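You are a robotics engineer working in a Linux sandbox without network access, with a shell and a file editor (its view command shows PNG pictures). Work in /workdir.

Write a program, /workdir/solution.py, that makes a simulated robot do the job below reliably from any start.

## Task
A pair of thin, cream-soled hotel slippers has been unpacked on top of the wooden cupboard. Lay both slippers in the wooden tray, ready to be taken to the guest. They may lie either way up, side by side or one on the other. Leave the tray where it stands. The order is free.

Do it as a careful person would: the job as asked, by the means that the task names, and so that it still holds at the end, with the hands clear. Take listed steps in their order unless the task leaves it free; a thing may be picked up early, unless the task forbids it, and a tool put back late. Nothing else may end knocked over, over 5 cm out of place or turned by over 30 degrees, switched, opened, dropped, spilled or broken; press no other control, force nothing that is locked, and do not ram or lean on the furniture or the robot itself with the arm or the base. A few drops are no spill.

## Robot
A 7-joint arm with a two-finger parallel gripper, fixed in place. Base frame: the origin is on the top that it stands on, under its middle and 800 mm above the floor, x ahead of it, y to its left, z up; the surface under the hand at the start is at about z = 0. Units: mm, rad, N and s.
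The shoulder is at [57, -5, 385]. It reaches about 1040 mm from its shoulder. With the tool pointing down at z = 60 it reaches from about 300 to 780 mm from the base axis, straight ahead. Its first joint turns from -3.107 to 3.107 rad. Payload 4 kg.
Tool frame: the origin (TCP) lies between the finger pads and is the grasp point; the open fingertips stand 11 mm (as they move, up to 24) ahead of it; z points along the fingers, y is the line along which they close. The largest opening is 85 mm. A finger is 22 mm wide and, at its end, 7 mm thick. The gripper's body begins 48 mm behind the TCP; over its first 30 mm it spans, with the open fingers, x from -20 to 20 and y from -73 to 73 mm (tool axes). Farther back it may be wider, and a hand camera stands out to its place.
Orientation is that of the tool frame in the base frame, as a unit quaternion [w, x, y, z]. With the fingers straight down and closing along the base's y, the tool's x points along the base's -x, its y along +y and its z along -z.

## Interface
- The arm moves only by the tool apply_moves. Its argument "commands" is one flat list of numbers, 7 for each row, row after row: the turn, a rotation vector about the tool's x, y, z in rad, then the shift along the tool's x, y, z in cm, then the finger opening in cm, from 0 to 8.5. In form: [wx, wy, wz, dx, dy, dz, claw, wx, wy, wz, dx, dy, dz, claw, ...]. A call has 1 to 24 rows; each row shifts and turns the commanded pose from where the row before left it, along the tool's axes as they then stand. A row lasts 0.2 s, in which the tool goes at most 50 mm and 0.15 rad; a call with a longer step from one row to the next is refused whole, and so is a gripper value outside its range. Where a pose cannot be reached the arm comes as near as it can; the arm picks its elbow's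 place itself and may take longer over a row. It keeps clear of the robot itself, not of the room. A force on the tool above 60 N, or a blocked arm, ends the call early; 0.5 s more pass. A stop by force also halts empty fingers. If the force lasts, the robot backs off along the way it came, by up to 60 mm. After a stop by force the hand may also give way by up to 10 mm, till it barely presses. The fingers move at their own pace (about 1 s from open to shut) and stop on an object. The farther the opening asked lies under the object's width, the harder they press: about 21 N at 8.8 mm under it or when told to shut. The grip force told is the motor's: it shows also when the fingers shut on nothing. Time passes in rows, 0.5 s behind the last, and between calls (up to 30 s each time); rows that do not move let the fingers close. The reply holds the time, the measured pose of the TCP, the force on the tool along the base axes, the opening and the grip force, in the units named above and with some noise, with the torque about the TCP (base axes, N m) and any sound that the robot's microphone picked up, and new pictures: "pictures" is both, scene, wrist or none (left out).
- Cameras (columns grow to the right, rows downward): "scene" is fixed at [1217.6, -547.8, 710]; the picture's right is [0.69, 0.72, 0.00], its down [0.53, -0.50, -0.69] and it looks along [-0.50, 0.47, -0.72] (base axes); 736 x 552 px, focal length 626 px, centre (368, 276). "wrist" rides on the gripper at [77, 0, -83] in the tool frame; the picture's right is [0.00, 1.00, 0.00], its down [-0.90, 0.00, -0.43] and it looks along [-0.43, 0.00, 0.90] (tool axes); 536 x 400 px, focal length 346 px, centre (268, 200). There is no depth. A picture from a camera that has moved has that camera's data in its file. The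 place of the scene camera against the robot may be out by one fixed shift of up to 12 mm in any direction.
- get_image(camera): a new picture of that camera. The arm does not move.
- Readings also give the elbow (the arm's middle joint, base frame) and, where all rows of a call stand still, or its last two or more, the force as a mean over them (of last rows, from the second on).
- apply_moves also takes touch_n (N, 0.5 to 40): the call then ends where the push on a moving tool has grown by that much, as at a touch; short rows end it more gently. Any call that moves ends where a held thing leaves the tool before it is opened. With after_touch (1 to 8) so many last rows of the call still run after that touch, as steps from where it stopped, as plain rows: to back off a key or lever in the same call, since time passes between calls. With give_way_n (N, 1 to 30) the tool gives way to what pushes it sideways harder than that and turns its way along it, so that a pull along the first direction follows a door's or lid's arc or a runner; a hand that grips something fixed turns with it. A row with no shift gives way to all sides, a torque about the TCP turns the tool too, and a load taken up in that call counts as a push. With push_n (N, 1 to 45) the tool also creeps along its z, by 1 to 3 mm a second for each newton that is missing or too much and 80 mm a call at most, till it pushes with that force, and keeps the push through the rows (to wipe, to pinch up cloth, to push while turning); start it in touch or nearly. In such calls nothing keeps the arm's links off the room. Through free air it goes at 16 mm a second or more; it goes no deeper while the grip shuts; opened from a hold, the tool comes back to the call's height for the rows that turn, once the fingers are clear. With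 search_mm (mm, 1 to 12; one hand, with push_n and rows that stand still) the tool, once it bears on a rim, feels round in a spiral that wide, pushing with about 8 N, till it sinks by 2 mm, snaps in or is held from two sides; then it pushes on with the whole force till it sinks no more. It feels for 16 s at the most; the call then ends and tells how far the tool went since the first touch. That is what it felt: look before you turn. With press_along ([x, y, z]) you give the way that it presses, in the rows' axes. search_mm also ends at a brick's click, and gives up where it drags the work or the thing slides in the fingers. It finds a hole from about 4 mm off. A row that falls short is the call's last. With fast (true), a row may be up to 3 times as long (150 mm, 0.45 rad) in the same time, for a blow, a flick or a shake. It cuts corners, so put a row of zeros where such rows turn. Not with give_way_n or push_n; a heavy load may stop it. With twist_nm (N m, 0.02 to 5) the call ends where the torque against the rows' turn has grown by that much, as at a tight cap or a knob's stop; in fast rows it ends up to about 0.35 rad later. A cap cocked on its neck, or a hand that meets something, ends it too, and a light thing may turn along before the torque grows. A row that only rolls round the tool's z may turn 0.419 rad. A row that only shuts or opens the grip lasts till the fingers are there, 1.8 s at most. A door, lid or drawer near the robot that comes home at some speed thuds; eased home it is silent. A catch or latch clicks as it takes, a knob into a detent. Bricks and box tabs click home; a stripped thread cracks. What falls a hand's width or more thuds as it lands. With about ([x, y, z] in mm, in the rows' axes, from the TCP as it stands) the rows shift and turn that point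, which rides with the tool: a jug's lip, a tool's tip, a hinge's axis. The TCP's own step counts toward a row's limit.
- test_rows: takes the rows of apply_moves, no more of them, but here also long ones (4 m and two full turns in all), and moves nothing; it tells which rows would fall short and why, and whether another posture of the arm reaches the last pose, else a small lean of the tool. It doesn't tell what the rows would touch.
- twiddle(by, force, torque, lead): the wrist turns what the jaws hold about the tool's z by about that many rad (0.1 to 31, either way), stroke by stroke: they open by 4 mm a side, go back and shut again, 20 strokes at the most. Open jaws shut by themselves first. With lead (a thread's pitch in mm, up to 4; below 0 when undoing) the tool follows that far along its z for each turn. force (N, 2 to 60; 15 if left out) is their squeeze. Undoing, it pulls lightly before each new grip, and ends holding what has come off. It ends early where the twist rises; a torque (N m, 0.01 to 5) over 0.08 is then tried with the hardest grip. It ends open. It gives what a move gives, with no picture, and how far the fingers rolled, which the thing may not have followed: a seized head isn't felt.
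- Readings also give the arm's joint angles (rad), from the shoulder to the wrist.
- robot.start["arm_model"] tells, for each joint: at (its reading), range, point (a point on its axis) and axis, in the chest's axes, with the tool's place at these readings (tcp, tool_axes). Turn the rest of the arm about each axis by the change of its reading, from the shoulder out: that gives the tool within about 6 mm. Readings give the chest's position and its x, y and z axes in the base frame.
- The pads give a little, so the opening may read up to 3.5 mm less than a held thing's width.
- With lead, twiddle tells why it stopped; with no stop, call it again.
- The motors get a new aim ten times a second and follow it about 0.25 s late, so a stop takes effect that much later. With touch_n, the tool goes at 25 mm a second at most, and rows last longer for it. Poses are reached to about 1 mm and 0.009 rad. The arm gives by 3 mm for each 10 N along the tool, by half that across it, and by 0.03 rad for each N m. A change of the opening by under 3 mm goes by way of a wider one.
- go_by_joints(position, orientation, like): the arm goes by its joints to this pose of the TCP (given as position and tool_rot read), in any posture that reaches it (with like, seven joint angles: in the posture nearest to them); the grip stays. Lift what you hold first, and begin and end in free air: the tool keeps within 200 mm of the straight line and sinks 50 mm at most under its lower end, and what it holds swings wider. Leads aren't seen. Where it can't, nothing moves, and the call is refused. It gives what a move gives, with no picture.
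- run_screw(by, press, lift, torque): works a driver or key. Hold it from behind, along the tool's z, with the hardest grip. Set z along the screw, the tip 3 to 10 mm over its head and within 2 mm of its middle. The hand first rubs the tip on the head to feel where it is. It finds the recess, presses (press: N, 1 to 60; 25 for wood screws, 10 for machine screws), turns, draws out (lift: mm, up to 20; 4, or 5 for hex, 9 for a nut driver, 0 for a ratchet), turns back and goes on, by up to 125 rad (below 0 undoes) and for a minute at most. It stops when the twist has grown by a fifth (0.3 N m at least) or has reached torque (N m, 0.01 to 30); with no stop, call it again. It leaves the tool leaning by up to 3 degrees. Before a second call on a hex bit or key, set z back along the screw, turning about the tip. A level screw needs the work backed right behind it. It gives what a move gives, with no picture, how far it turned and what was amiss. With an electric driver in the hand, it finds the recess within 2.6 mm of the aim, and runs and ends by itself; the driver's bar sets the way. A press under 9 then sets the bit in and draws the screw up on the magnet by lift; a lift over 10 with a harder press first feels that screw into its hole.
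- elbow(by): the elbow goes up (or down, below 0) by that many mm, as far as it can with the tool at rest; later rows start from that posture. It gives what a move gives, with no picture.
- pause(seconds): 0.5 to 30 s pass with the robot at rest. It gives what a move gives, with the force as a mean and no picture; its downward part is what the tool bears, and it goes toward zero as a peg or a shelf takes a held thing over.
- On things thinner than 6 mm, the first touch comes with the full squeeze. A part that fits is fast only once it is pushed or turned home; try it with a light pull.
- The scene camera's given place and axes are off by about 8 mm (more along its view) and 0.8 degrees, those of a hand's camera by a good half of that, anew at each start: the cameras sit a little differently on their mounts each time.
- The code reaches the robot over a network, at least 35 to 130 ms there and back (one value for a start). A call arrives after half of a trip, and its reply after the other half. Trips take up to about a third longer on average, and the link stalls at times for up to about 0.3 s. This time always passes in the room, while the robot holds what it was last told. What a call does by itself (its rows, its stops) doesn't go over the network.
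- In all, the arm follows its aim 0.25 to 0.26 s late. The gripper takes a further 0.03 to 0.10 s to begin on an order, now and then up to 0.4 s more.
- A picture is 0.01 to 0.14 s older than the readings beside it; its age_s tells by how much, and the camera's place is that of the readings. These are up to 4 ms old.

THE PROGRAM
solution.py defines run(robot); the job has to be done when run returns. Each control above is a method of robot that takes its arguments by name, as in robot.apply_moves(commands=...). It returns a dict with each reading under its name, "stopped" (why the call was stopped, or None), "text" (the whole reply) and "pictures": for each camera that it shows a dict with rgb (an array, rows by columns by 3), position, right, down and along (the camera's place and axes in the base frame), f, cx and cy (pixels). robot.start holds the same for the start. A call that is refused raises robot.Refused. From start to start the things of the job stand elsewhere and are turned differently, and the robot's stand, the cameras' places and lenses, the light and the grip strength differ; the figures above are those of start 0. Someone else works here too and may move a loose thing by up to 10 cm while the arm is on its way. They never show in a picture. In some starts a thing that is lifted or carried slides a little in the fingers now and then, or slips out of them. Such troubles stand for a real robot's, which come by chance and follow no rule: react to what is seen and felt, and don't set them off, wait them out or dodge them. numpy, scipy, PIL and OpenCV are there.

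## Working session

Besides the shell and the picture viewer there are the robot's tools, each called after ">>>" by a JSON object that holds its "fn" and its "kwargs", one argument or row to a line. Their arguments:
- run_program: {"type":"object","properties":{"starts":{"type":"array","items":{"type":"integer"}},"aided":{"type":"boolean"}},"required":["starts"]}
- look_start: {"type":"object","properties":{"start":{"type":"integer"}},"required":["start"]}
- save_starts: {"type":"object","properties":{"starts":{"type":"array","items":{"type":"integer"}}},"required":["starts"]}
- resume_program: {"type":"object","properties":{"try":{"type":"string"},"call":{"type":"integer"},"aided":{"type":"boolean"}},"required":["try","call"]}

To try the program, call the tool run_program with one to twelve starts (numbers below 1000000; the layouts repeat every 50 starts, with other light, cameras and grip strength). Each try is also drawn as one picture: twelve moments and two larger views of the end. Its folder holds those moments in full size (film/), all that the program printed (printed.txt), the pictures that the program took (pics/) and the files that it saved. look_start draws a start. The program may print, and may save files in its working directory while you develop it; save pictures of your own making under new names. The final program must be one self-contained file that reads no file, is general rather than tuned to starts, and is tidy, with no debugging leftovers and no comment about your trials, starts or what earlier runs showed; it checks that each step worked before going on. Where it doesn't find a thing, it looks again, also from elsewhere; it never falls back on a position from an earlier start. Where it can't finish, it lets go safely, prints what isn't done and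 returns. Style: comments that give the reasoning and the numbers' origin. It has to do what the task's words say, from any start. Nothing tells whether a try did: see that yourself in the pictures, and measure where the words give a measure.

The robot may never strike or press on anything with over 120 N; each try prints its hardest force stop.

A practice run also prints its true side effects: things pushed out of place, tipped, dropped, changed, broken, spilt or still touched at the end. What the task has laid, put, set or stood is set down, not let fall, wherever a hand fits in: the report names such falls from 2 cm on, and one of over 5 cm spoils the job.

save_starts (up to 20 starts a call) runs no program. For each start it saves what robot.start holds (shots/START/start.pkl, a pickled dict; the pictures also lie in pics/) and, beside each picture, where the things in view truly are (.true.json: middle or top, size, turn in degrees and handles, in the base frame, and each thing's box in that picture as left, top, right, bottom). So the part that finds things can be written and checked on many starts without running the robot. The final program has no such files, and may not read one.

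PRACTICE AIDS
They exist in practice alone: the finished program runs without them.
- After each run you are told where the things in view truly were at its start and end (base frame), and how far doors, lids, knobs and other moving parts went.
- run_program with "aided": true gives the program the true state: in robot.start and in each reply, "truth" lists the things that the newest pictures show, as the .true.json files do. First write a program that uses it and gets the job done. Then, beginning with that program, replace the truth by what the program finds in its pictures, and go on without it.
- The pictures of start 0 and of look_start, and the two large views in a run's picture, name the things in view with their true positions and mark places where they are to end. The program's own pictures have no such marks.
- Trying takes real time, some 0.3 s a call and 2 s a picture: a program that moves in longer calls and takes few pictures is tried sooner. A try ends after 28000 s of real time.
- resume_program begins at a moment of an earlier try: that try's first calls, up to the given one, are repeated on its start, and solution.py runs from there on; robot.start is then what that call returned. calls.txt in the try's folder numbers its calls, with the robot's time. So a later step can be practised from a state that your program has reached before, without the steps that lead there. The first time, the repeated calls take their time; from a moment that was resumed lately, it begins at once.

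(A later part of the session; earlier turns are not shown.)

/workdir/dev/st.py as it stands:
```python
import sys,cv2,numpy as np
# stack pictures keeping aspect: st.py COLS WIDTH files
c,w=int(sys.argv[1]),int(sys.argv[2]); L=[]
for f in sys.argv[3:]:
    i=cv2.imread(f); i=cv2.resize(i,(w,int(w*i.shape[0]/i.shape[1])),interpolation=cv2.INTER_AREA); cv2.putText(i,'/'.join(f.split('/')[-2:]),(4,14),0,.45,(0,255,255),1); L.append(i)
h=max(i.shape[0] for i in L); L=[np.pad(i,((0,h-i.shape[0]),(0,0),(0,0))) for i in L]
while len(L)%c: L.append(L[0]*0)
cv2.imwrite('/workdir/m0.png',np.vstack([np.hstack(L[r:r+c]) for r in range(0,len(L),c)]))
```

```bash
cd /workdir && cat src/p2.py
```

```text
# ---------------------------------------------------------------- seeing

def tool_axes(reply):
    w, x, y, z = reply["tool_rot"]
    return Rotation.from_quat([x, y, z, w]).as_matrix()


class View:
    """One picture, sorted into materials by colour, and the means to lay shapes over it."""

    def __init__(self, reply, camera, shift=(0, 0, 0), white=None):
        picture = reply["pictures"][camera]
        self.axes = np.array([picture[key] for key in ("right", "down", "along")], float)
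        self.eye = np.array(picture["position"], float) + np.array(shift) @ self.axes
        self.focal = picture["f"]
        self.centre = np.array([picture["cx"], picture["cy"]]) - 0.5
        self.rgb = cv2.GaussianBlur(np.float32(picture["rgb"]), (0, 0), 0.9)
        self.tcp, self.tool = np.array(reply["position"], float), tool_axes(reply)
        self.blind = self.covered(grid(*zip(PLATE_LOW, PLATE_HIGH)), 3)
        ring = unit(np.linspace(0, 2 * np.pi, 16))
        for points, top in ((ring * FOOT_RADIUS, 40), (ring * COLUMN_RADIUS + SHOULDER[:2], 250)):
            self.blind |= self.covered(np.vstack([at_height(points, 0), at_height(points, top)]), 3)
        if camera == "wrist":
            self.hide_fingers(reply["finger_gap"])
        self.sort_colours(white)

    def hide_fingers(self, gap):
        tip = tip_ahead(gap)
        for side in (1, -1):
            pad = grid((-11, 11), (gap / 2, gap / 2 + 7), (tip,))
            links = grid((-14, 16), (gap / 2 - 1, gap / 2 + 19), (tip - 30,))
            root = grid((-20, 22), (25, 76), (-48,))
            for part in (np.vstack([pad, links]), np.vstack([links, root])):
                self.blind |= self.covered(self.tcp + (part * [1, side, 1]) @ self.tool.T, 4)

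    def sort_colours(self, white):
        """Ratios of the channels don't change with the light; the pale things give the camera's cast.

        Against the pale things, (log G/R, log B/G) measures about (-.40, -.10) on the cupboard,
        (-.27, -.35) on the tray and (-.14, -.50) on the carpet. Shade and grain draw the last two
        out along a slope of 0.28, and sheen draws the first along one of 0.6 or more.
        """
        log = np.log(self.rgb + 2)
        a, b = log[..., 1] - log[..., 0], log[..., 2] - log[..., 1]
        if white is None:
            pale = (a > -0.17) & (b > -0.33) & ~self.blind
            pale &= self.rgb[..., 1] > np.median(self.rgb[..., 1])
            white = (np.median(a[pale]), np.median(b[pale])) if pale.sum() > 500 else (-0.02, -0.16)
        self.white = white
        a, b = a - white[0], b - white[1]
        self.cupboard = (a - 0.6 * b < -0.19) & (a < -0.2) & ~self.blind
        self.wood = (a - 0.6 * b >= -0.19) & (a - 0.28 * b < -0.11) & (b < -0.17) & ~self.blind
        self.pale = (a > -0.14) & (b > -0.22) & ~self.blind
        # The sole is the brightest thing near its edge, which sets it off from its grey side.
        blue = self.rgb[..., 2]
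        dull = np.median(blue[self.cupboard | self.wood]) if (self.cupboard | self.wood).any() else 0
        self.cream = self.pale & (blue > 0.68 * cv2.dilate(blue, np.ones((9, 9)))) & (blue > 1.35 * dull)

    def project(self, points):
        local = (points - self.eye) @ self.axes.T
        return self.centre + self.focal * local[..., :2] / np.maximum(local[..., 2:], 10)

    def covered(self, points, grow=0):
        """The pixels within the convex hull of these points."""
        mask = np.zeros(self.rgb.shape[:2], np.uint8)
        ahead = points[(points - self.eye) @ self.axes[2] > 10]
        if len(ahead) > 2:
            hull = cv2.convexHull(np.int32(np.round(self.project(ahead))))
            cv2.fillConvexPoly(mask, hull, 1)
            if grow:
                cv2.polylines(mask, [hull], True, 1, 2 * grow)
        return mask > 0

    def sample(self, image, points):
        """An image's values where these points show; zero for those out of view."""
        pixels = self.project(points)
        return ndimage.map_coordinates(np.float32(image), [pixels[..., 1], pixels[..., 0]], order=1)

    def scorer(self, evidence):
        """A function that sums the evidence inside outlines, as an integral along their edges."""
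        rows = np.cumsum(np.pad(cv2.GaussianBlur(np.float32(evidence), (0, 0), 1.5), ((2, 2), (1, 0))), 1)

        def score(outlines):
            here = self.project(outlines)
            there = np.roll(here, -1, -2)
            middle, rise = (here + there) / 2, (there - here)[..., 1]
            sums = ndimage.map_coordinates(rows, [middle[..., 1] + 2, middle[..., 0] + 0.5], order=1, mode="nearest")
            return (sums * rise).sum(-1) * np.sign((middle[..., 0] * rise).sum(-1))

        return score


def camera_shift(views):
    """How far the wrist camera sits from its given place, told by where the open finger pads show."""
    # The edges of a pad that face the camera, as pairs of ends in the tool frame.
    edges = np.array([[(10.7, 44.2, -25), (10.7, 44.2, 5)], [(10.7, 49.5, -25), (10.7, 49.5, 5)],
                      [(10.7, 44.7, -25.8), (10.7, 49, -25.8)], [(8.9, 44.2, 10.7), (8.9, 49, 10.7)],
                      [(6, 42.5, 11), (-6, 42.5, 11)], [(-10.6, 42.5, -10), (-10.6, 42.5, 5)]])
    pad = np.linspace(edges[:, 0], edges[:, 1], 8, axis=1)
    pads = np.vstack([pad, pad * [1, -1, 1]])

    def contrast(view, shifts):
        points = view.tcp + pads @ view.tool.T
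        along = view.project(points[:, -1]) - view.project(points[:, 0])
        across = turned(along / length(along)[:, None], np.pi / 2)[:, None]
        pixels = view.project(points - (shifts @ view.axes)[:, None, None])
        sides = [cv2.remap(np.sqrt(view.rgb), np.float32(pixels + side * across).reshape(len(shifts), -1, 2), None,
                           cv2.INTER_LINEAR, borderMode=cv2.BORDER_REPLICATE) for side in (1, -1)]
        return np.sqrt(length(sides[0] - sides[1])).sum(-1)

    # The mount is out by some 3 mm across the view and 5 along it; the search spans four times that.
    best = np.zeros(3)
    for count, step in ((12, [1, 1, 1.8]), (5, [0.2, 0.2, 0.3])):
        shifts = best + grid(*[np.arange(-count, count + 1)] * 3) * step
        best = shifts[np.argmax(sum(contrast(view, shifts) for view in views))]
    return best


def climb(score, start, steps):
    """Pattern search for the best score near a start; a step of zero holds that figure fixed."""
    moves = grid(*[(0, -step, step) if step else (0,) for step in steps])
    best, size = np.array(start, float), 1.0
    for _ in range(80):
        pick = np.argmax(score(best + size * moves))
        best = best + size * moves[pick]
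        size /= 2 if pick == 0 else 1
        if size < 0.04:
            break
    return best


class Cupboard:
    """The cupboard's top as a strip that the robot stands on, with the room's wall along one side."""

    CELL = 4.0

    def __init__(self, views, toward):
        points = grid(*[np.arange(-1100, 1101, 8)] * 2)
        points = points[(points @ unit(toward) > 0) & (length(points) < 1100)]
        ground = at_height(points, 0)
        # Things cover much of the top, so other colours count only a little against it.
        top = sum(v.sample(1.0 * v.cupboard - 0.1 * ~(v.cupboard | v.blind), ground) for v in views)
        pale = sum(v.sample(v.pale, ground) for v in views)
        found = []
        for angle in toward + np.radians(np.arange(-45, 45, 0.5)):
            lanes = np.int32((points @ unit(angle + np.pi / 2) + 1200) / 4)
            profile = np.bincount(lanes, top, 600)
            right, left = np.cumsum(profile[299::-1]), np.cumsum(profile[300:])
            found.append((right.max() + left.max(), angle, -4.0 * (right.argmax() + 1), 4.0 * (left.argmax() + 1)))
        _, self.angle, self.right, self.left = max(found)
        self.along, self.across = unit(self.angle), unit(self.angle + np.pi / 2)
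        offset = points @ self.across
        self.wall_side = 1 if pale[offset > self.left].sum() >= pale[offset < self.right].sum() else -1
        self.middle = (self.left + self.right) / 2
        x, y = np.meshgrid(np.arange(-40, 1400, self.CELL), self.middle + np.arange(-400, 400, self.CELL))
        self.map = turned(np.stack([x, y], -1), self.angle)

    def edge_gap(self, points):
        """How far within the nearer of the top's long edges."""
        return (self.left - self.right) / 2 - np.abs(points[..., :2] @ self.across - self.middle)

    def wall_gap(self, points):
        """How far short of the top's back edge; the wall stands some 15 mm behind that."""
        return (self.left - self.right) / 2 - self.wall_side * (points[..., :2] @ self.across - self.middle)

    def spot(self, distance):
        """A point on the top's middle line."""
        return self.along * distance + self.across * self.middle

    def wall_pixels(self, view):
        rows, columns = np.indices(view.blind.shape)
        rays = at_height((np.stack([columns, rows], -1) - view.centre) / view.focal, 1) @ view.axes
        return self.wall_gap(view.eye + rays * view.eye[2] / np.maximum(-rays[..., 2:], 0.01)) < 0

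    def short_of_end(self, views):
        """Which of the map's columns lie before the last in which 30 mm of the top shows: beyond it is pale wall."""
        top = self.mapped(views, [view.cupboard for view in views], 0) * (self.edge_gap(self.map) > 0)
        return np.maximum.accumulate(top.sum(0)[::-1])[::-1] > 30 / self.CELL

    def search(self, evidence, shape, angles):
        """The lie of a shape that holds the most evidence on the map, and that evidence in mm2."""
        half = int(length(shape).max() / self.CELL) + 2
        found = []
        for angle in angles:
            stencil = np.zeros((2 * half + 1,) * 2, np.float32)
            cv2.fillPoly(stencil, [np.int32((turned(shape, angle) / self.CELL + half) * 16)], 1, shift=4)
            sums = cv2.filter2D(np.float32(evidence), -1, stencil, borderType=cv2.BORDER_CONSTANT)
            cell = np.unravel_index(np.argmax(sums), sums.shape)
            found.append((sums[cell] * self.CELL ** 2, *self.map[cell], angle + self.angle))
        area, *lie = max(found)
        return np.array(lie), area

    def mapped(self, views, images, z):
        """The pictures' evidence seen from above at one height, as a mean over those that show it."""
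        maps = np.array([view.sample(image, at_height(self.map, z)) for view, image in zip(views, images)])
        return maps.sum(0) / np.maximum((np.abs(maps) > 0.1).sum(0), 1)


def tray_body(lie, lift=0.0):
    return at_height(laid(TRAY_BODY[:, :2], lie), TRAY_BODY[:, 2] + lift)


def tray_evidence(view):
    """Pale things tell little: a slipper may lie in the tray as well as beside it."""
    return np.select([view.blind, view.wood, view.pale], [0, 1, -0.3], -1)


def fit_tray(views, lie, lift=0.0, steps=(4, 4, 0.02)):
    """Fit the tray's silhouette to its colour in all the pictures at once."""
    scorers = [view.scorer(tray_evidence(view)) for view in views]
    for _ in range(2):
        hulls = [cv2.convexHull(np.float32(view.project(tray_body(lie, lift))), returnPoints=False) for view in views]
        edges = [spaced(TRAY_BODY[hull.ravel()], 2) for hull in hulls]
        # The pull toward the start settles only what the pictures leave open.
        lie = climb(lambda lies: sum(score(at_height(laid(edge[:, :2], lies), edge[:, 2] + lift))
                                     for score, edge in zip(scorers, edges)) - 2 * length(lies - lie) ** 2, lie, steps)
    return lie


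def find_tray(cupboard, views):
    """The tray's lie, if an eighth of it shows."""
    evidence = cupboard.mapped(views, [tray_evidence(view) for view in views], RIM)
    lie, area = cupboard.search(evidence, CORNERS * TRAY_OUT, np.radians(np.arange(0, 180, 4)))
    return fit_tray(views, lie) if area > TRAY_OUT.prod() / 2 else None


def slipper_evidence(cupboard, view, tray, where):
    """Cream against all else, "outside" the tray, "inside" it or "anywhere"; nothing where the view is blocked."""
    if where == "inside":
        hidden = ~view.covered(tray_body(tray))
    elif where == "outside":
        hidden = view.covered(tray_body(tray), 2) | view.wood | cupboard.wall_pixels(view)
    else:
        hidden = cupboard.wall_pixels(view) & view.pale
    return np.select([view.blind | hidden, view.cream], [0.0, 1.0], -1.0)


def fit_slipper(views, images, starts, steps):
    """The state near one of the starts in which a sole holds the most evidence."""
    scorers = [view.scorer(image) for view, image in zip(views, images)]
    edge = spaced(SOLE, 1.5)

    def score(states):
        return sum(scorer(sole_at(edge, states)) for scorer in scorers)

    states = np.array([climb(score, start, steps) for start in starts])
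    return states[np.argmax(score(states))]


def without(views, images, states):
    """The evidence with these slippers' share taken out: another may lie under or on them."""
    images = [np.array(image) for image in images]
    for state, (view, image) in itertools.product(states, zip(views, images)):
        cv2.fillPoly(image, [np.int32(view.project(sole_at(SOLE, state)) * 16)], 0, shift=4)
        # A raised slipper shows more of its side, which must not count as another one.
        cv2.polylines(image, [np.int32(view.project(sole_at(SOLE, state)) * 16)], True, 0, 1 + 4 * (state[3] > 25), shift=4)
    return images


def find_flat(cupboard, views, tray, where, perched):
    """The lies of the slippers that lie flat there, each with at least a fifth (5000 mm2) showing."""
    ground, on_top = (FLOOR, 1) if where == "inside" else (0, cupboard.short_of_end(views))
    images = without(views, [slipper_evidence(cupboard, view, tray, where) for view in views], perched)
    found, steps = [], (3, 3, 0.03, 0, 0, 0)
    while len(found) + len(perched) < 2:
        rest = without(views, images, found)
        lie, area = cupboard.search(cupboard.mapped(views, rest, ground + THICKNESS) * on_top, SOLE,
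                                    np.radians(np.arange(0, 360, 6)))
        if area < 5000:
            break
        # Heel and toe differ only by a taper, so both ways round are tried.
        found.append(fit_slipper(views, rest, [state_of(lie + [0, 0, turn], ground) for turn in (0, np.pi)], steps))
    if len(found) == 2:
        for i in (0, 1):
            found[i] = fit_slipper(views, without(views, images, [found[1 - i]]), [found[i]], steps)
    return [state[:3] for state in found]


def rim_crossing(views, tray):
    """Points along the longest piece of the tray's rim that shows cream, if it is 30 mm or more."""
    ring = laid(spaced(CORNERS * (TRAY_OUT + TRAY_IN) / 2, 3), tray)
    points = at_height(ring, rim_height(tray, ring))
    votes = sum(view.sample(np.select([view.blind, view.cream], [0, 1], -1), points) for view in views)
    runs = ndimage.uniform_filter1d(np.float32(votes > 0.5), 10, mode="wrap") > 0.95
    if not runs.any():
        return None
    pieces = ndimage.label(runs)[0]
    return ring[pieces == np.argmax(np.bincount(pieces[runs]))]


def fit_perched(cupboard, views, tray, crossing, flat):
    """The state of the slipper that rests on this piece of the rim, beside or on these flat ones."""
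    # Part of it may show against the other slipper, so what is not pale at all tells the most.
    images = [slipper_evidence(cupboard, view, tray, "anywhere") * np.where(view.pale, 1, 3) for view in views]
    images = without(views, images, [state_of(lie, FLOOR * (tray_gap(tray, lie) < 0)) for lie in flat])
    scorers, edge = [view.scorer(image) for view, image in zip(views, images)], spaced(SOLE, 4)

    def score(lies):
        outlines = sole_at(edge, at_rest(tray, lies, flat))
        bare = sole_gap(np.zeros(3), turned(crossing - lies[:, None, :2], -lies[:, 2:])).max(-1)
        return sum(scorer(outlines) for scorer in scorers) - 1000 * np.maximum(bare - 3, 0)

    lies = grid(np.arange(-126, 127, 18), np.arange(-45, 46, 15), np.arange(36) * np.pi / 18)
    lies[:, :2] = crossing.mean(0) + turned(lies[:, :2], lies[:, 2])
    scores, sectors = score(lies), np.arange(len(lies)) % 36 // 6
    # Heel and toe are much alike, so the best start in each of six directions is followed up.
    fits = np.array([climb(score, lies[np.argmax(np.where(sectors == sector, scores, -np.inf))], (6, 6, 0.06))
                     for sector in range(6)])
    return at_rest(tray, fits, flat)[np.argmax(score(fits))]


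def find_slippers(cupboard, views, tray):
    """The slippers as three lists: lies on the cupboard, lies in the tray, and the state of one on the rim."""
    crossing, outside, inside, perched = rim_crossing(views, tray), [], [], []
    # The one on the rim may rest on the other too, so each is fitted again with the other known.
    for _ in range(1 if crossing is None else 2):
        if crossing is not None:
            perched = [fit_perched(cupboard, views, tray, crossing, (inside + outside)[:1])]
        outside, inside = (find_flat(cupboard, views, tray, where, perched) for where in ("outside", "inside"))
    return outside, inside, perched


def fit_held(view, grip, toward):
    """The state of a slipper that hangs by its heel from this point. It may have swung down between the pads."""
    slope, behind = grid(np.radians(np.arange(-80, 31, 2)), np.arange(90, 131, 3)).T
    middles = grip + behind[:, None] * at_height(np.cos(slope)[:, None] * unit(toward), np.sin(slope))
    states = np.c_[middles[:, :2], np.full(len(slope), toward), middles[:, 2], slope, np.zeros(len(slope))]
    # There may be pale things behind it, so what is not pale counts for more.
    score = view.scorer(np.select([view.blind, view.pale], [0, 1], -2))
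    return states[np.argmax(score(sole_at(spaced(SOLE, 1.5), states)))]


def tip_ahead(gap):
    """The fingertips swing forward as they shut: 11 mm ahead of the TCP when open, 24 when shut."""
    return np.interp(gap, [0, 40, 75, 85], [24, 21, 14.5, 11])
```

```bash
cd /workdir && ls runs/026_start209 runs/026_start209/pics | head -100; cat runs/026_start209/trace.txt | head -150; cat dev/drop.py; cat dev/mk.sh
```

```text
runs/026_start209:
calls.txt
film
film.png
pics
printed.txt
s01.jpg
s02.jpg
s03.jpg
s04.jpg
s05.jpg
s06.jpg
s07.jpg
s08.jpg
s09.jpg
solution.py
trace.txt

runs/026_start209/pics:
000_scene.json
000_scene.png
000_wrist.json
000_wrist.png
007_wrist.json
007_wrist.png
012_wrist.json
012_wrist.png
013_scene.json
013_scene.png
016_wrist.json
016_wrist.png
028_wrist.json
028_wrist.png
037_scene.json
037_scene.png
044_wrist.json
044_wrist.png
047_wrist.json
047_wrist.png
051_wrist.json
051_wrist.png
052_scene.json
052_scene.png
057_wrist.json
057_wrist.png
068_wrist.json
068_wrist.png
071_scene.json
071_scene.png
072_wrist.json
072_wrist.png
084_wrist.json
084_wrist.png
088_wrist.json
088_wrist.png
089_scene.json
089_scene.png
092_wrist.json
092_wrist.png
103_wrist.json
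103_wrist.png
107_scene.json
107_scene.png
108_wrist.json
108_wrist.png
116_wrist.json
116_wrist.png
122_wrist.json
122_wrist.png
128_wrist.json
128_wrist.png
133_wrist.json
133_wrist.png
140_wrist.json
140_wrist.png
143_wrist.json
143_wrist.png
144_scene.json
144_scene.png
147_wrist.json
147_wrist.png
151_wrist.json
151_wrist.png
155_wrist.json
155_wrist.png
156_scene.json
156_scene.png
159_wrist.json
159_wrist.png
172_wrist.json
172_wrist.png
175_wrist.json
175_wrist.png
176_scene.json
176_scene.png
179_wrist.json
179_wrist.png
192_wrist.json
192_wrist.png
195_wrist.json
t 15 q [-0.   0.6 -0.2  1.   0.1  1.4 -0. ] tray (643 43 87) out (366 121 -177) (353 -28 8) in
pick_and_lay [352.7 -28.1   8.2] [255.5 -42.   13.2   8.2 -14.8  -2.1]
   close [-2.  -1.5] z 9 sole 14/14
   down [-0.5  0.8  0.1] [-0.6, -0.2, 0.8] True
   gap 77.0 26.7 [-2.9, -0.2, 10.6]
      h 74.9 25.3
      h 74.5 25.1
   toe 220 slope 10 behind 129
DROPPED 1 0.81 False [{'name': 'grey-edged slipper', 'centre': [535.0, 42.0, 41.0], 'corners': [[607.0, 139.0, 16.0], [544.0, 160.0, 41.0], [457.0, -68.0, 69.0], [512.0, -94.0, 45.0]], 'top_z': 72.0}, {'name': 'grey-edged slipper', 'centre': [355.0, 119.0, 6.0], 'corners': [[491.0, 94.0, 5.0], [488.0, 159.0, 5.0], [242.0, 153.0, 6.0], [246.0, 74.0, 6.0]], 'top_z': 11.0}]
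SETBACK harness drop
t 69 q [-0.1  0.6 -0.2  1.4  0.1  1.2 -0.1] tray (643 42 87) out (365 121 -177) in perched [532.5  34.1  67.6  50.4  -6.   16.6]
pick_and_lay [532.5  34.1  67.6  50.4  -6.   16.6] [492.  -58.6  53.9  66.7 -17.6   0.9]
   close [-1.5 -1.2] z 47 sole 26/26
   down [-1.9 -0.1 -5.8] [0.3, 0.8, 0.4] False
   gap 74.3 24.6 [1.4, -0.8, 1.7]
      h 73.2 26.3
      h 73.2 25.3
   toe 237 slope 16 behind 93
      h 72.5 25.6
   tray change [ 0.3 -1.7 -0.2]
   toe 228 slope 14 behind 93
      h 72.8 26.1
      h 72.8 25.3
   laid [ 0.4 -0.5  7.2] False [0.6, 0.4, -0.5] 72.8
   open 85.0 0.0
t 131 q [ 0.2  0.2 -0.1  1.8  0.   1.1  0. ] tray (643 43 87) out (365 121 -177) in (638 31 70)
pick_and_lay [365.1 120.7 183. ] [463.1 125.9  13.2   3.   15.    0.8]
   close [ 2.2 -0.4] z 8 sole 48/48
   down [ 2.1 -0.8 -0. ] [0.6, 0.7, 0.8] True
   gap 75.7 30.4 [-1.5, -0.8, 10.8]
      h 73.3 26.0
      h 73.3 25.3
   toe 297 slope 30 behind 111
      h 73.3 25.4
      h 73.3 25.3
   tray change [ 1.2 -2.2 -0.4]
   toe 235 slope 14 behind 111
      h 73.3 25.1
      h 74.1 26.0
   laid [-1.6  0.3  9.4] True [0.8, -1.1, 1.4] 74.1
   open 85.0 0.4
   still held 74.8 26.1
   open 85.3 0.2
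   still held 74.7 25.8
   open 85.2 0.3
   still held 75.1 26.3
   open 85.3 0.6
   still held 74.8 27.1
t 219 q [ 0.2  0.2  0.   1.8 -0.   1.1  0. ] tray (643 43 87) out (167 38 99) (354 51 57) in (624 58 56) (633 54 -52)
pick_and_lay [354.4  51.   57.1] [301.1 -31.4  13.2  57.1  -8.1 -12.6]
   close [ 28.2 -40.2] z 18 sole 17/25
SETBACK the slipper is not where it was
t 239 q [ 0.1  0.6  0.1  0.9 -0.   1.4  0. ] tray (642 42 87) out (375 -17 46) in (625 59 57)
pick_and_lay [375.5 -17.1  45.7] [305.9 -88.3  12.3  45.7  -5.6  -5.7]
   close [9. 3.] z 7 sole 11/12
   down [0.5 0.1 4.5] [0.0, -0.3, 2.6] True
   gap 76.1 28.8 [-3.5, -2.4, 23.3]
      h 64.5 0.0
   stop: stopped in row 4: the held thing left the tool; the commanded pose is now the measured one
SETBACK stopped in row 4: the held thing left the tool; the commanded pose is now the measured one
t 272 q [ 0.1  0.6  0.1  0.9 -0.   1.4  0. ] tray (642 42 86) out (382 2 46) in (625 59 57)
pick_and_lay [381.9   2.3  46.1] [312.9 -69.3  12.3  46.1  -5.5  -5.8]
   close [8.1 1.9] z 1 sole 17/17
   down [ 0.2 -1.1  3.6] [0.3, -0.4, -0.2] True
   gap 77.0 28.6 [-0.2, -1.2, 14.5]
      h 64.9 0.0
   stop: stopped in row 4: the held thing left the tool; the commanded pose is now the measured one
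SETBACK stopped in row 4: the held thing left the tool; the commanded pose is now the measured one
t 305 q [ 0.1  0.6  0.   0.9 -0.   1.4  0. ] tray (642 42 86) out (400 21 47) in (625 60 57)
pull [400.   20.7  46.9] [490.7  78.2  37.5  -3.6   0.   -0. ]
   close [-9.4 -7.5] z 10 sole 55/68
   tray close [2. 5.]
   press level -1.2 [-0.1, 0.9, 0.5]
   pulled [6.0, -0.4, 12.5] [7.  0.4 6. ]
   back [-0.5, 0.6, 0.2]
t 340 q [ 0.1  0.6  0.   0.9 -0.   1.4  0. ] tray (642 42 87) out (368 14 50) in (624 59 57)
pick_and_lay [368.4  13.8  50.2] [304.8 -62.7  12.3  50.2  -5.1  -6.2]
   close [7.4 0.6] z -0 sole 16/16
   down [-0.   2.7  2.6] [-0.7, -0.6, 2.2] True
   gap 75.7 28.7 [-0.8, -1.5, 15.4]
      h 71.6 23.2
      h 71.6 22.9
   toe 135 slope -8 behind 123
      h 71.6 23.3
   tray change [1.2 0.3 0.3]
   toe 126 slope -10 behind 120
      h 71.6 22.7
      h 71.6 23.3
   laid [-0.4 -0.9 11.5] True [-0.7, 0.2, 1.5] 71.6
   open 85.2 0.1
t 405 q [ 0.1  0.3 -0.2  1.7  0.1  1.2 -0.1] tray (643 43 87) out in (620 61 48) (673 31 88)


_carry = Job.carry
_state = {"n": 0}
def _dropping(self, hold, lie, goal, pose, trail):
    _state["n"] += 1
    rng = np.random.default_rng(int(self.robot.start["pictures"]["scene"]["rgb"].sum()) % 100000)
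    which, share = rng.integers(1, 3), rng.uniform(0.15, 0.9)
    if _state["n"] != which:
        return _carry(self, hold, lie, goal, pose, trail)
    go, calls = self.arm.go, []
    self.arm.go = lambda *p, **k: calls.extend(p)
    _carry(self, hold, lie, goal, pose, [])
    self.arm.go = go
    go(*calls[:max(int(share * len(calls)), 1)], stride=25, turn=0.1)
    self.arm.grip(OPEN)
    self.arm.go(self.arm.aim, self.arm.aim, self.arm.aim)
    if self.arm.reply["grip_force"] > 1 or True:
        self.arm.go(moved(self.arm.aim, up=30), moved(self.arm.aim, up=0), fast=True)
    self.arm.grip(SQUEEZE)
    r = self.robot.get_image(camera="scene")
    trace("DROPPED", which, "%.2f" % share, self.arm.holds(), [t for t in r.get("truth", []) if "slipper" in str(t)])
    raise Setback("harness drop")
Job.carry = _dropping
cd /workdir; cat src/p1.py src/p2.py src/p3.py src/p4.py src/p5.py src/dbg.py $1 > solution.py; python3 -c "import ast;ast.parse(open('solution.py').read())"
```

```bash
cd /workdir && R=runs/026_start209/pics; python3 dev/st.py 3 520 $R/108_wrist.png $R/116_wrist.png $R/122_wrist.png $R/128_wrist.png $R/133_wrist.png $R/140_wrist.png && sed -n 105,145p runs/026_start209/calls.txt | cut -c1-200
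```

```text
105 197.3 s apply_moves
106 197.4 s get_image
107 201.9 s apply_moves
108 202.9 s apply_moves
109 205.1 s apply_moves
110 206.3 s apply_moves
111 206.4 s get_image
112 208.9 s apply_moves
113 209.9 s apply_moves
114 211.3 s apply_moves
115 214.5 s apply_moves
116 215.6 s apply_moves
117 215.7 s get_image
118 218.1 s apply_moves
119 219.1 s apply_moves
120 219.2 s get_image
121 226.7 s get_image
122 227.4 s test_rows
123 230.6 s apply_moves
124 230.7 s get_image
125 231.7 s apply_moves
126 234.5 s apply_moves
127 235.5 s apply_moves
128 235.6 s get_image
129 238.1 s apply_moves
130 239.1 s apply_moves
131 239.2 s get_image
132 245.4 s get_image
133 246.2 s test_rows
134 250.0 s apply_moves
135 250.1 s get_image
136 251.0 s apply_moves
137 254.5 s apply_moves
138 255.5 s apply_moves
139 257.4 s apply_moves
140 259.2 s apply_moves
141 260.6 s apply_moves
142 262.2 s apply_moves
143 263.6 s apply_moves
144 265.0 s apply_moves
145 267.6 s apply_moves
```

View /workdir/m0.png

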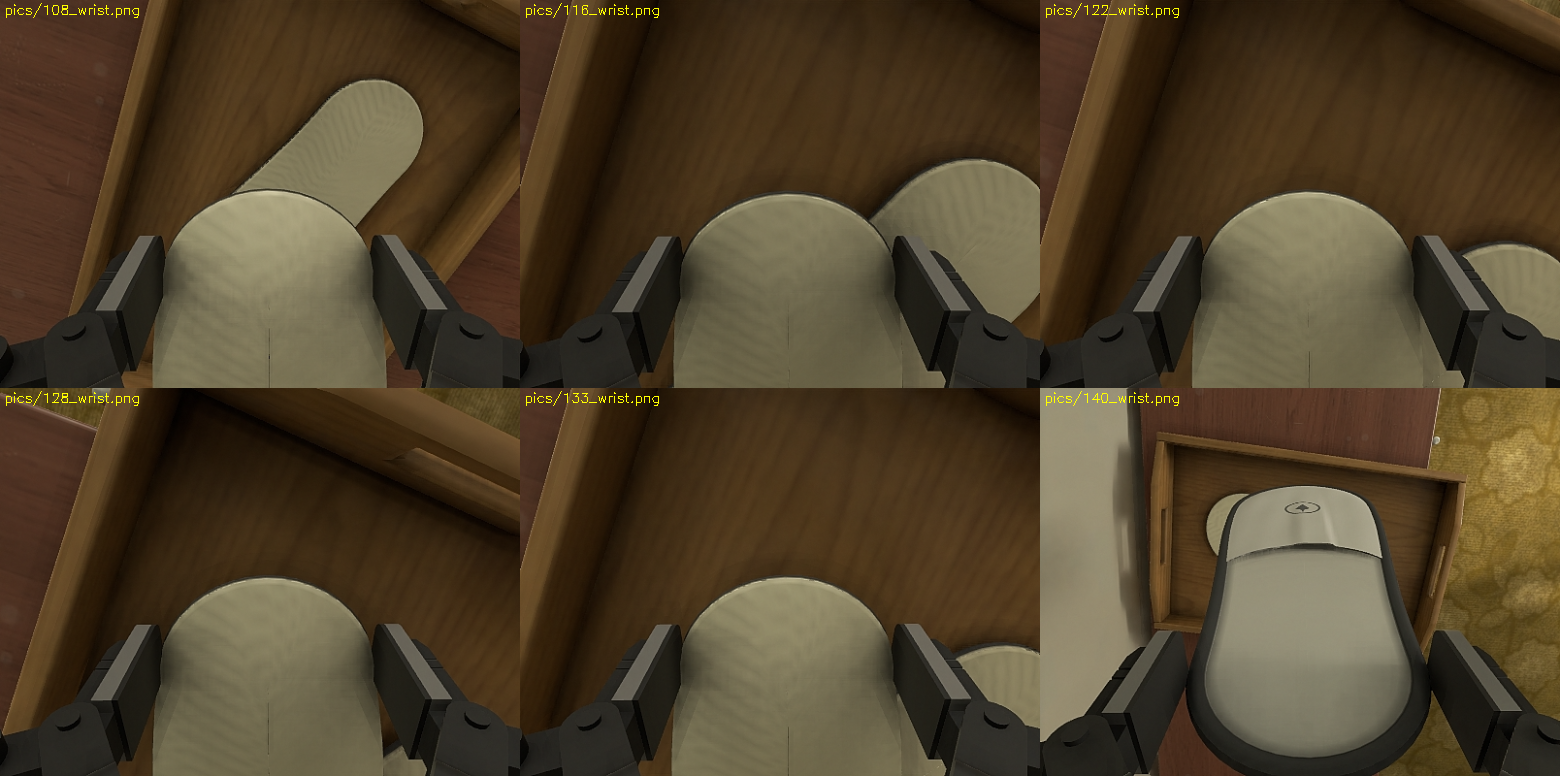

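```bash
cd /workdir && for r in 021 022 023 024 025 026; do echo "$r opens: $(cat runs/${r}_*/trace.txt | grep -c '   laid') held: $(cat runs/${r}_*/trace.txt | grep -c 'still held')"; done; grep -l "still held" runs/02*/trace.txt runs/01[56]*/trace.txt; for f in $(grep -l "still held" runs/02[1-6]*/trace.txt); do echo == $f; grep -B3 -A2 "still held" $f | cut -c1-120; done; cat runs/02[1-6]*/trace.txt | grep "   open" | awk '{print $2,$3}' | sort | uniq -c
```

```text
021 opens: 0 held: 0
022 opens: 25 held: 0
023 opens: 24 held: 0
024 opens: 25 held: 0
025 opens: 15 held: 0
026 opens: 17 held: 4
runs/026_start209/trace.txt
== runs/026_start209/trace.txt
      h 74.1 26.0
   laid [-1.6  0.3  9.4] True [0.8, -1.1, 1.4] 74.1
   open 85.0 0.4
   still held 74.8 26.1
   open 85.3 0.2
   still held 74.7 25.8
   open 85.2 0.3
   still held 75.1 26.3
   open 85.3 0.6
   still held 74.8 27.1
t 219 q [ 0.2  0.2  0.   1.8 -0.   1.1  0. ] tray (643 43 87) out (167 38 99) (354 51 57) in (624 58 56) (633 54 -52)
pick_and_lay [354.4  51.   57.1] [301.1 -31.4  13.2  57.1  -8.1 -12.6]
      1 84.5 0.0
      1 84.6 0.0
      2 84.8 0.0
      3 84.9 0.0
      3 84.9 0.1
      5 85.0 0.0
      4 85.0 0.1
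      3 85.0 0.2
      1 85.0 0.4
      9 85.1 0.0
     13 85.1 0.1
      2 85.1 0.2
      1 85.1 0.4
     14 85.2 0.0
      9 85.2 0.1
      3 85.2 0.2
      1 85.2 0.3
      1 85.2 0.6
      4 85.3 0.0
     10 85.3 0.1
      4 85.3 0.2
      1 85.3 0.6
      2 85.4 0.0
      8 85.4 0.1
      1 85.4 0.2
      1 85.5 0.0
      2 85.5 0.1cat: 'runs/021_*/trace.txt': No such file or directory
cat: 'runs/021_*/trace.txt': No such file or directory
grep: runs/01[56]*/trace.txt: No such file or directory
```

```bash
cd /workdir && cat dev/tp.py; cat dev/tq.py; cat dev/ed.py; cat dev/sum.sh; nproc
```

```text
import sys,time; sys.path.insert(0,'dev')
exec(open('src/p1.py').read()+open('src/p2.py').read()+open('src/p3.py').read())
from util import truth
import json
np.set_printoptions(precision=0,suppress=True,linewidth=200)
def tl(t):
    c=np.array(t['corners']); d=[np.linalg.norm(c[i]-c[(i+1)%4]) for i in range(4)]
    i=int(np.argmin(d)); heel=(c[i]+c[(i+1)%4])/2; toe=(c[(i+2)%4]+c[(i+3)%4])/2
    return np.r_[(heel+toe)[:2]/2,heading(toe-heel)]
def world(i):
    T=truth(i); T=T+json.load(open(f'shots/{i}/pics/000_wrist.true.json'))['things']
    S=[]
    for t in T:
        if 'slipper' in t['name'] and not any(length(s[:2]-tl(t)[:2])<5 for s in S): S.append(tl(t))
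    t=[t for t in T if 'tea' in t['name']][0]; tray=np.r_[t['top'][:2],np.radians(t['yaw'])]
    c=Cupboard.__new__(Cupboard); c.angle=np.pi/2 if i==24 else 0.; c.along,c.across=unit(c.angle),unit(c.angle+np.pi/2); c.wall_side=1
    d=[t for t in T if 'drawer' in t['name']]
    off=(np.array(d[0]['centre'][:2])@c.across-3) if d else (0 if max(s[1] for s in S)>85 else -50)
    c.right,c.left=-138+off,278+off; c.middle=(c.left+c.right)/2
    return c,tray,S
def f(l): return '(%d %d %d)'%(l[0],l[1],np.degrees(wrap(l[2])))
def apply(lie,a,b):
    pa,pb=[finger_spots(x,TIPS).mean(0)[:2] for x in(a,b)]; d=b[3]-a[3]
    return np.r_[pb+turned(lie[:2]-pa,d),lie[2]+d]

exec(open('src/p4.py').read()+open('src/p5.py').read())
def trace(*a): pass
def sim(c,tray,S,rng=None,I=None):
    job=Job.__new__(Job); job.just_slid=False; job.cupboard=c; I=I or []; out=''
    n=lambda *s: rng.normal(size=3)*np.array(s) if rng else np.zeros(3)
    for _ in range(16):
        if not S: return out
        E=[s+n(3,3,.015) for s in S]
        L=Layout(c,tray+n(3,3,.008),E,I,[])
        o=next(job.options(L),None)
        if o is None: return out+'STUCK tray '+f(tray)+' '.join(f(s)+'u%d'%L.under_tray(s) for s in E)
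        step,lie,det,pose=o; k=[i for i,e in enumerate(E) if e is lie][0]; job.just_slid=step==job.slide
        if step==job.pick_and_lay:
            h=det[0]; cost,g,p=L.place(h,pose)
            out+='pick %d/%s tip%d; '%(np.degrees(h[0]),'H' if h[1] else 'T',np.degrees(length(p[4:]-h[0]*unit(g[2])))); I.append(g); S.pop(k)
        elif step==job.slide:
            new=apply(S[k],det[0][0],det[0][-1])+n(2,2,.03); out+='slide%s %s>%s; '%('!' if L.under_tray(lie)>-6 else '',f(S[k]),f(new)); S[k]=new
        else:
            out+='pull%d x%d; '%(k,len(det[1]))
            for a,b in det[1]:
                new=S[k]+(apply(S[k],a,b)-S[k])*(rng.uniform(.7,1.05) if rng else 1)+n(1,1,.04)
                if length(laid(OUTLINE,new)).min()>FOOT_RADIUS-3: S[k]=new
    return out+'LOOP'
if __name__=='__main__':
  seed=int(sys.argv[1])
  for i in map(int,sys.argv[2:]) if sys.argv[2:] else range(50):
    c,tray,S=world(i); t0=time.time()
    print(i,sim(c,tray,S,np.random.default_rng(seed*100+i) if seed else None),'%.0fs'%(time.time()-t0),flush=True)
"""random troubles: python3 dev/tq.py perch|move|drop SEED N"""
import sys; mode,seed,N=sys.argv[1],int(sys.argv[2]),int(sys.argv[3]); KS=list(map(int,sys.argv[4:])); sys.argv=sys.argv[:1]
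exec(open('dev/tp.py').read().split('if __name__')[0])
from multiprocessing import Pool
def perch(k):
    rng=np.random.default_rng(seed*1000+k); i=rng.integers(50); c,tray,S=world(i)
    while True:
        lie=np.r_[c.spot(rng.uniform(380,tray[:2]@c.along+40))+rng.normal(size=2)*45,rng.uniform(0,6.28) if rng.random()<.5 else c.angle+np.pi*rng.integers(2)+rng.normal()*.4]
        if rim_gap(tray,laid(spaced(SOLE,4),lie)).min()<-7 and c.wall_gap(laid(OUTLINE,lie)).min()>-10 and c.edge_gap(lie)>30: break
    if rng.random()<.5: I=[Layout(c,tray,[],[],[]).place(HOLDS[0] if rng.random()<.5 else HOLDS[1]) or Layout(c,tray,[],[],[]).place(HOLDS[0])]; I=[I[0][1]] if I[0] else []; O=[]
    else: I=[]; O=[s for s in S[:1] if Layout(c,tray,[],[],[]).under_tray(s)<0]
    st=at_rest(tray,lie[None],I+O)[0]; L=Layout(c,tray,O,I,[st]); t0=time.time()
    p=L.perched_picks(st); s=L.perched_slides(st)
    return '%s %s L%d tray %s st %s rel %s picks %d slides %d %.0fs'%('P' if p else 'S' if s else 'NONE',k,i,f(tray),st*[1,1,57.3,1,57.3,57.3],seen_from(tray,st),len(p),len(s),time.time()-t0)
def ok(c,tray,S):
    L=Layout(c,tray,[],[],[])
    return all(L.slipper_room(s)>-3 for s in S) and c.wall_gap(laid(CORNERS*TRAY_OUT,tray)).min()>-12 and c.edge_gap(tray)>60 and length(laid(CORNERS*TRAY_OUT,tray)).min()>120
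def move(k):
    rng=np.random.default_rng(seed*1000+k); i=rng.integers(50); c,tray,S=world(i)
    for _ in range(300):
        w=rng.integers(3); d=np.r_[unit(rng.uniform(0,6.28))*rng.uniform(40,100),rng.normal()*.25]
        T=[s.copy() for s in S]+[tray.copy()]; T[w]+=d; L=Layout(c,T[2],[],[],[])
        if ok(c,T[2],T[:2]) and all(L.under_tray(s)<0 for j,s in enumerate(T[:2]) if w in(j,2)) and (w==2 or sole_gap(T[0],laid(OUTLINE,T[1])).min()>0) and T[2][:2]@c.along<1000: break
    else: return 'skip'
    r=sim(c,T[2],T[:2],rng)
    return '%s %s L%d w%d %s'%('BAD' if 'STUCK' in r or 'LOOP' in r else 'ok',k,i,w,r)
def drop(k):
    rng=np.random.default_rng(seed*1000+k); i=rng.integers(50); c,tray,S=world(i); L=Layout(c,tray,[],[],[])
    for _ in range(300):
        lie=np.r_[c.spot(rng.uniform(270,600))+rng.normal(size=2)*50,rng.uniform(0,6.28)]
        if L.under_tray(lie)<0 and L.slipper_room(lie)>-3: break
    else: return 'skip'
    r=sim(c,tray,[lie]+[S[rng.integers(2)]]*int(rng.random()<.6),rng)
    return '%s %s L%d %s %s'%('BAD' if 'STUCK' in r or 'LOOP' in r else 'ok',k,i,f(lie),r)
with Pool(2) as P:
    for o in P.imap(globals()[mode],KS or range(N)): print(o,flush=True)
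class F:
    def __init__(s,n): s.n=f'/workdir/src/{n}.py'; s.p=open(s.n).read()
    def sub(s,a,b):
        assert s.p.count(a)==1,(s.p.count(a),a)
        s.p=s.p.replace(a,b); return s
    def cut(s,a,b,new):
        i=s.p.index(a); j=s.p.index(b,i); s.p=s.p[:i]+new+s.p[j:]; return s
    def __enter__(s): return s
    def __exit__(s,t,*a):
        if t is None: open(s.n,'w').write(s.p)
# usage: sh dev/sum.sh RUNPREFIX
for d in /workdir/runs/$1_*; do f=$d/trace.txt; printf "%s" "$(basename $d)"; grep -E "^pick_and|^slide|^pull|perched|toe |gap |SETBACK|ELBOW|SOUND|still held|out of reach" $f | awk '/perched/{printf " ~"} /^pick_and/{printf " P"} /^slide/{printf " S"} /^pull/{printf " U"} /  gap /{printf "(%d)",$3} /  toe /{printf " %s",$2} /SETBACK/{printf " [%s]",substr($0,9,44)} /ELBOW/{printf " E%s",$2} /SOUND/{printf " SOUND"} /still held/{printf " HELD"} /out of reach/{printf " OOR"}'; echo; done
2
```

```bash
cd /workdir && sh dev/sum.sh 026 | cut -c1-400; cat runs/026_start217/trace.txt | grep -v "^      h" | cut -c1-170 | head -90
```

```text
026_start202 P(25) 241 198 P(24) 197 [harness drop] ~ P(25) 162 170
026_start207 P(26) 234 196 P(31) 190 [harness drop] ~ P(25) 230 231
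026_start209 P(26) 220 [harness drop] ~ P(24) 237 228 P(30) 297 235 HELD HELD HELD HELD P [the slipper is not where it was] P(28) [stopped in row 4: the held thing left the to] P(28) [stopped in row 4: the held thing left the to] U P(28) 135 126
026_start217 P(27) 250 [harness drop] ~ P(14) [stopped in row 4: the held thing left the to] ~ P(27) [stopped in row 4: the held thing left the to] ~ P(12) [stopped in row 4: the held thing left the to] ~ P(12) [stopped in row 4: the held thing left the to] ~ P(8) [stopped in row 4: the held thing left the to] P(27) 199 169 U [the fingertips did not find the sole] U [the fingertips did not find th
026_start225 P(41) 282 282 P(36) 209 [harness drop]
026_start228 P(25) 233 [harness drop] ~ S P(24) 189 164
026_start235 P(24) 291 292 P(24) 200 [harness drop] ~ P(20) 102 [the slipper has swung down between the finge] ~ P(21) 197 197
026_start242 P(28) 259 [harness drop] ~ P(24) 292 266 P(29) 183 219
026_start245 P(34) 190 199 U P(30) 292 [harness drop] ~ P(31) 287 236
t 13 q [ 0.   0.7  0.2  0.9 -0.1  1.2  0.1] tray (776 -27 97) out (320 70 -177) (302 -79 8) in
pick_and_lay [320.5  70.1 182.6] [421.4  74.6  11.    2.6  -0.   -0. ]
   close [-0.8  0.5] z 8 sole 74/74
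   down [ 2.5 -0.4 -0.1] [-0.9, -0.2, 0.9] True
   gap 76.5 27.6 [-1.0, 1.1, 10.8]
   toe 250 slope 18 behind 114
DROPPED 1 0.85 False [{'name': 'grey-edged slipper', 'centre': [312.0, -78.0, 6.0], 'corners': [[428.0, -102.0, 6.0], [417.0, -23.0, 6.0], [174.0, -65.0, 5.0], [183.0, -1
SETBACK harness drop
t 69 q [ 0.1  0.8  0.2  0.9 -0.2  1.4  0.1] tray (776 -27 97) out (302 -78 8) in perched [613.2 -21.2  94.2  40.7   2.  -34.7]
pick_and_lay [613.2 -21.2  94.2  40.7   2.  -34.7] [ 619.7 -122.    38.4  -86.4   34.4    4.3]
   close [-4. -5.] z 36 sole 76/76
   down [ 0.3  0.8 -1. ] [-0.1, 0.9, 0.8] True
   gap 70.1 14.7 [-1.6, -0.2, 8.3]
   stop: stopped in row 4: the held thing left the tool; the commanded pose is now the measured one
SETBACK stopped in row 4: the held thing left the tool; the commanded pose is now the measured one
t 124 q [-0.   0.8 -0.3  0.9  0.2  1.4 -0.1] tray (776 -28 97) out (302 -78 7) in perched [606.8  -6.6  94.1  39.1   2.  -32.4]
pick_and_lay [606.8  -6.6  94.1  39.1   2.  -32.4] [ 613.2 -107.4   36.8   93.5   32.2    4.1]
   close [-4.2 -1. ] z 35 sole 28/28
   down [ 0.1  0.7 -0.9] [0.1, 0.8, 0.7] True
   gap 76.8 27.7 [-3.3, 0.7, 3.5]
   stop: stopped in row 4: the held thing left the tool; the commanded pose is now the measured one
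SETBACK stopped in row 4: the held thing left the tool; the commanded pose is now the measured one
t 173 q [-0.   0.8 -0.3  0.9  0.2  1.4 -0.1] tray (776 -27 97) out (302 -78 7) in perched [602.3  -3.9  94.3  37.9   2.  -30.9]
pick_and_lay [602.3  -3.9  94.3  37.9   2.  -30.9] [ 609.1 -104.7   35.6   93.7   30.7    4.1]
   close [-4.9  1.8] z 36 sole 30/30
   down [ 0.4 -0.5 -1. ] [0.3, -0.5, 0.6] True
   gap 67.3 12.9 [-1.1, 0.8, 14.4]
   stop: stopped in row 4: the held thing left the tool; the commanded pose is now the measured one
SETBACK stopped in row 4: the held thing left the tool; the commanded pose is now the measured one
t 222 q [ 0.   0.8 -0.2  0.9  0.2  1.4 -0.1] tray (776 -27 97) out (302 -78 7) in perched [599.5  -3.3  94.9  37.2   1.4 -29.8]
pick_and_lay [599.5  -3.3  94.9  37.2   1.4 -29.8] [ 607.3 -104.    36.   -85.5   29.6    3.8]
   close [-3.  -5.5] z 31 sole 74/74
   down [ 0.6  2.2 -1. ] [0.4, 0.9, 0.4] True
   gap 71.4 12.9 [-1.8, -0.2, 11.6]
   stop: stopped in row 4: the held thing left the tool; the commanded pose is now the measured one
SETBACK stopped in row 4: the held thing left the tool; the commanded pose is now the measured one
t 276 q [-0.   0.8 -0.3  0.9  0.3  1.4 -0.1] tray (776 -27 97) out (302 -78 8) in perched [597.7   0.8  96.   37.3   0.6 -28.9]
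pick_and_lay [597.7   0.8  96.   37.3   0.6 -28.9] [607.5 -99.7  37.6 -84.2  28.7   3.5]
   close [-4.2 -5.5] z 30 sole 81/81
   down [-0.2  0.3 -1.5] [0.6, 0.2, 0.8] True
   gap 68.4 8.7 [0.0, 1.3, 11.6]
   stop: stopped in row 4: the held thing left the tool; the commanded pose is now the measured one
SETBACK stopped in row 4: the held thing left the tool; the commanded pose is now the measured one
t 323 q [-0.2  0.3 -0.3  1.7  0.1  1.2 -0.1] tray (776 -27 97) out (303 -78 8) (595 18 96) in
pick_and_lay [302.6 -78.4   7.5] [207.6 -90.9  14.4   7.5 -27.8  -3.7]
   close [-1.  -2.9] z 9 sole 12/12
   down [1.8 0.8 0.3] [1.2, 0.0, 2.0] True
   gap 76.9 27.1 [1.3, 0.6, 12.2]
   toe 199 slope 6 behind 123
   tray change [ 0.  -0.5  0.1]
   toe 169 slope 0 behind 117
   laid [-0.3 -0.2  5.2] False [0.5, -0.8, -0.1] 73.8
   open 85.4 0.0
t 392 q [-0.   0.2 -0.1  1.8  0.   1.1 -0. ] tray (776 -27 97) out (595 18 96) in (764 -2 89)
pull [594.6  17.6  96.1] [615.3  26.   37.5   6.9   0.    0. ]
   close [1.  3.5] z 10 sole 76/76
   tray close [2. 0.]
   press level 38.9 [-0.3, 0.6, 1.9]
SETBACK the fingertips did not find the sole
t 418 q [-0.   0.2 -0.1  1.8  0.   1.1 -0. ] tray (776 -27 97) out (594 17 96) in (764 -2 89)
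pull [594.2  17.5  96.1] [614.9  25.9  37.5   6.9   0.    0. ]
   close [0.2 5.8] z 10 sole 76/76
   tray close [2.  8.6]
   press level 40.8 [-0.3, 0.0, 2.6]
SETBACK the fingertips did not find the sole
t 444 q [ 0.   0.2 -0.1  1.8  0.   1.1 -0. ] tray (776 -27 97) out (594 17 96) in (764 -2 89)
pull [594.   17.4  96.1] [602.   34.8  37.5  -8.2   0.   -0. ]
   close [-0.1  5.4] z 10 sole 75/77
   tray close [2.  0.9]
   press level 36.0 [-0.1, 0.1, 0.1]
SETBACK the fingertips did not find the sole
t 470 q [ 0.   0.2 -0.1  1.8  0.   1.1 -0. ] tray (776 -27 97) out (592 17 96) in (764 -2 89)
pull [591.8  17.3  95.6] [601.7  41.   37.5  -8.2   0.   -0. ]
   close [0.5 9.4] z 10 sole 75/77
   tray close [1.5 1.1]
   press level 37.4 [0.0, -0.3, 2.7]
SETBACK the fingertips did not find the sole
t 494 q [-0.   0.2 -0.1  1.8  0.   1.1 -0. ] tray (776 -27 97) out (591 18 95) in (764 -2 89)
pull [591.2  18.1  95.1] [603.7  21.7  37.5  21.9   0.    0. ]
   close [1.  8.4] z 10 sole 74/78
   tray close [2.2 1.2]
   press level 34.9 [-0.4, -0.2, 2.7]
SETBACK the fingertips did not find the sole
t 521 q [ 0.   0.2 -0.1  1.8  0.   1.1 -0. ] tray (776 -27 97) out (591 16 96) in (764 -2 89)
pull [590.8  16.   96.2] [603.8  21.   37.5  21.9   0.    0. ]
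   close [0.2 9.5] z 10 sole 76/78
   tray close [0.  1.1]
   press level 32.1 [-1.3, -0.5, 3.1]
SETBACK the fingertips did not find the sole
t 546 q [ 0.   0.2 -0.   1.8  0.   1.1 -0. ] tray (776 -27 97) out (590 15 97) in (764 -2 89)
```

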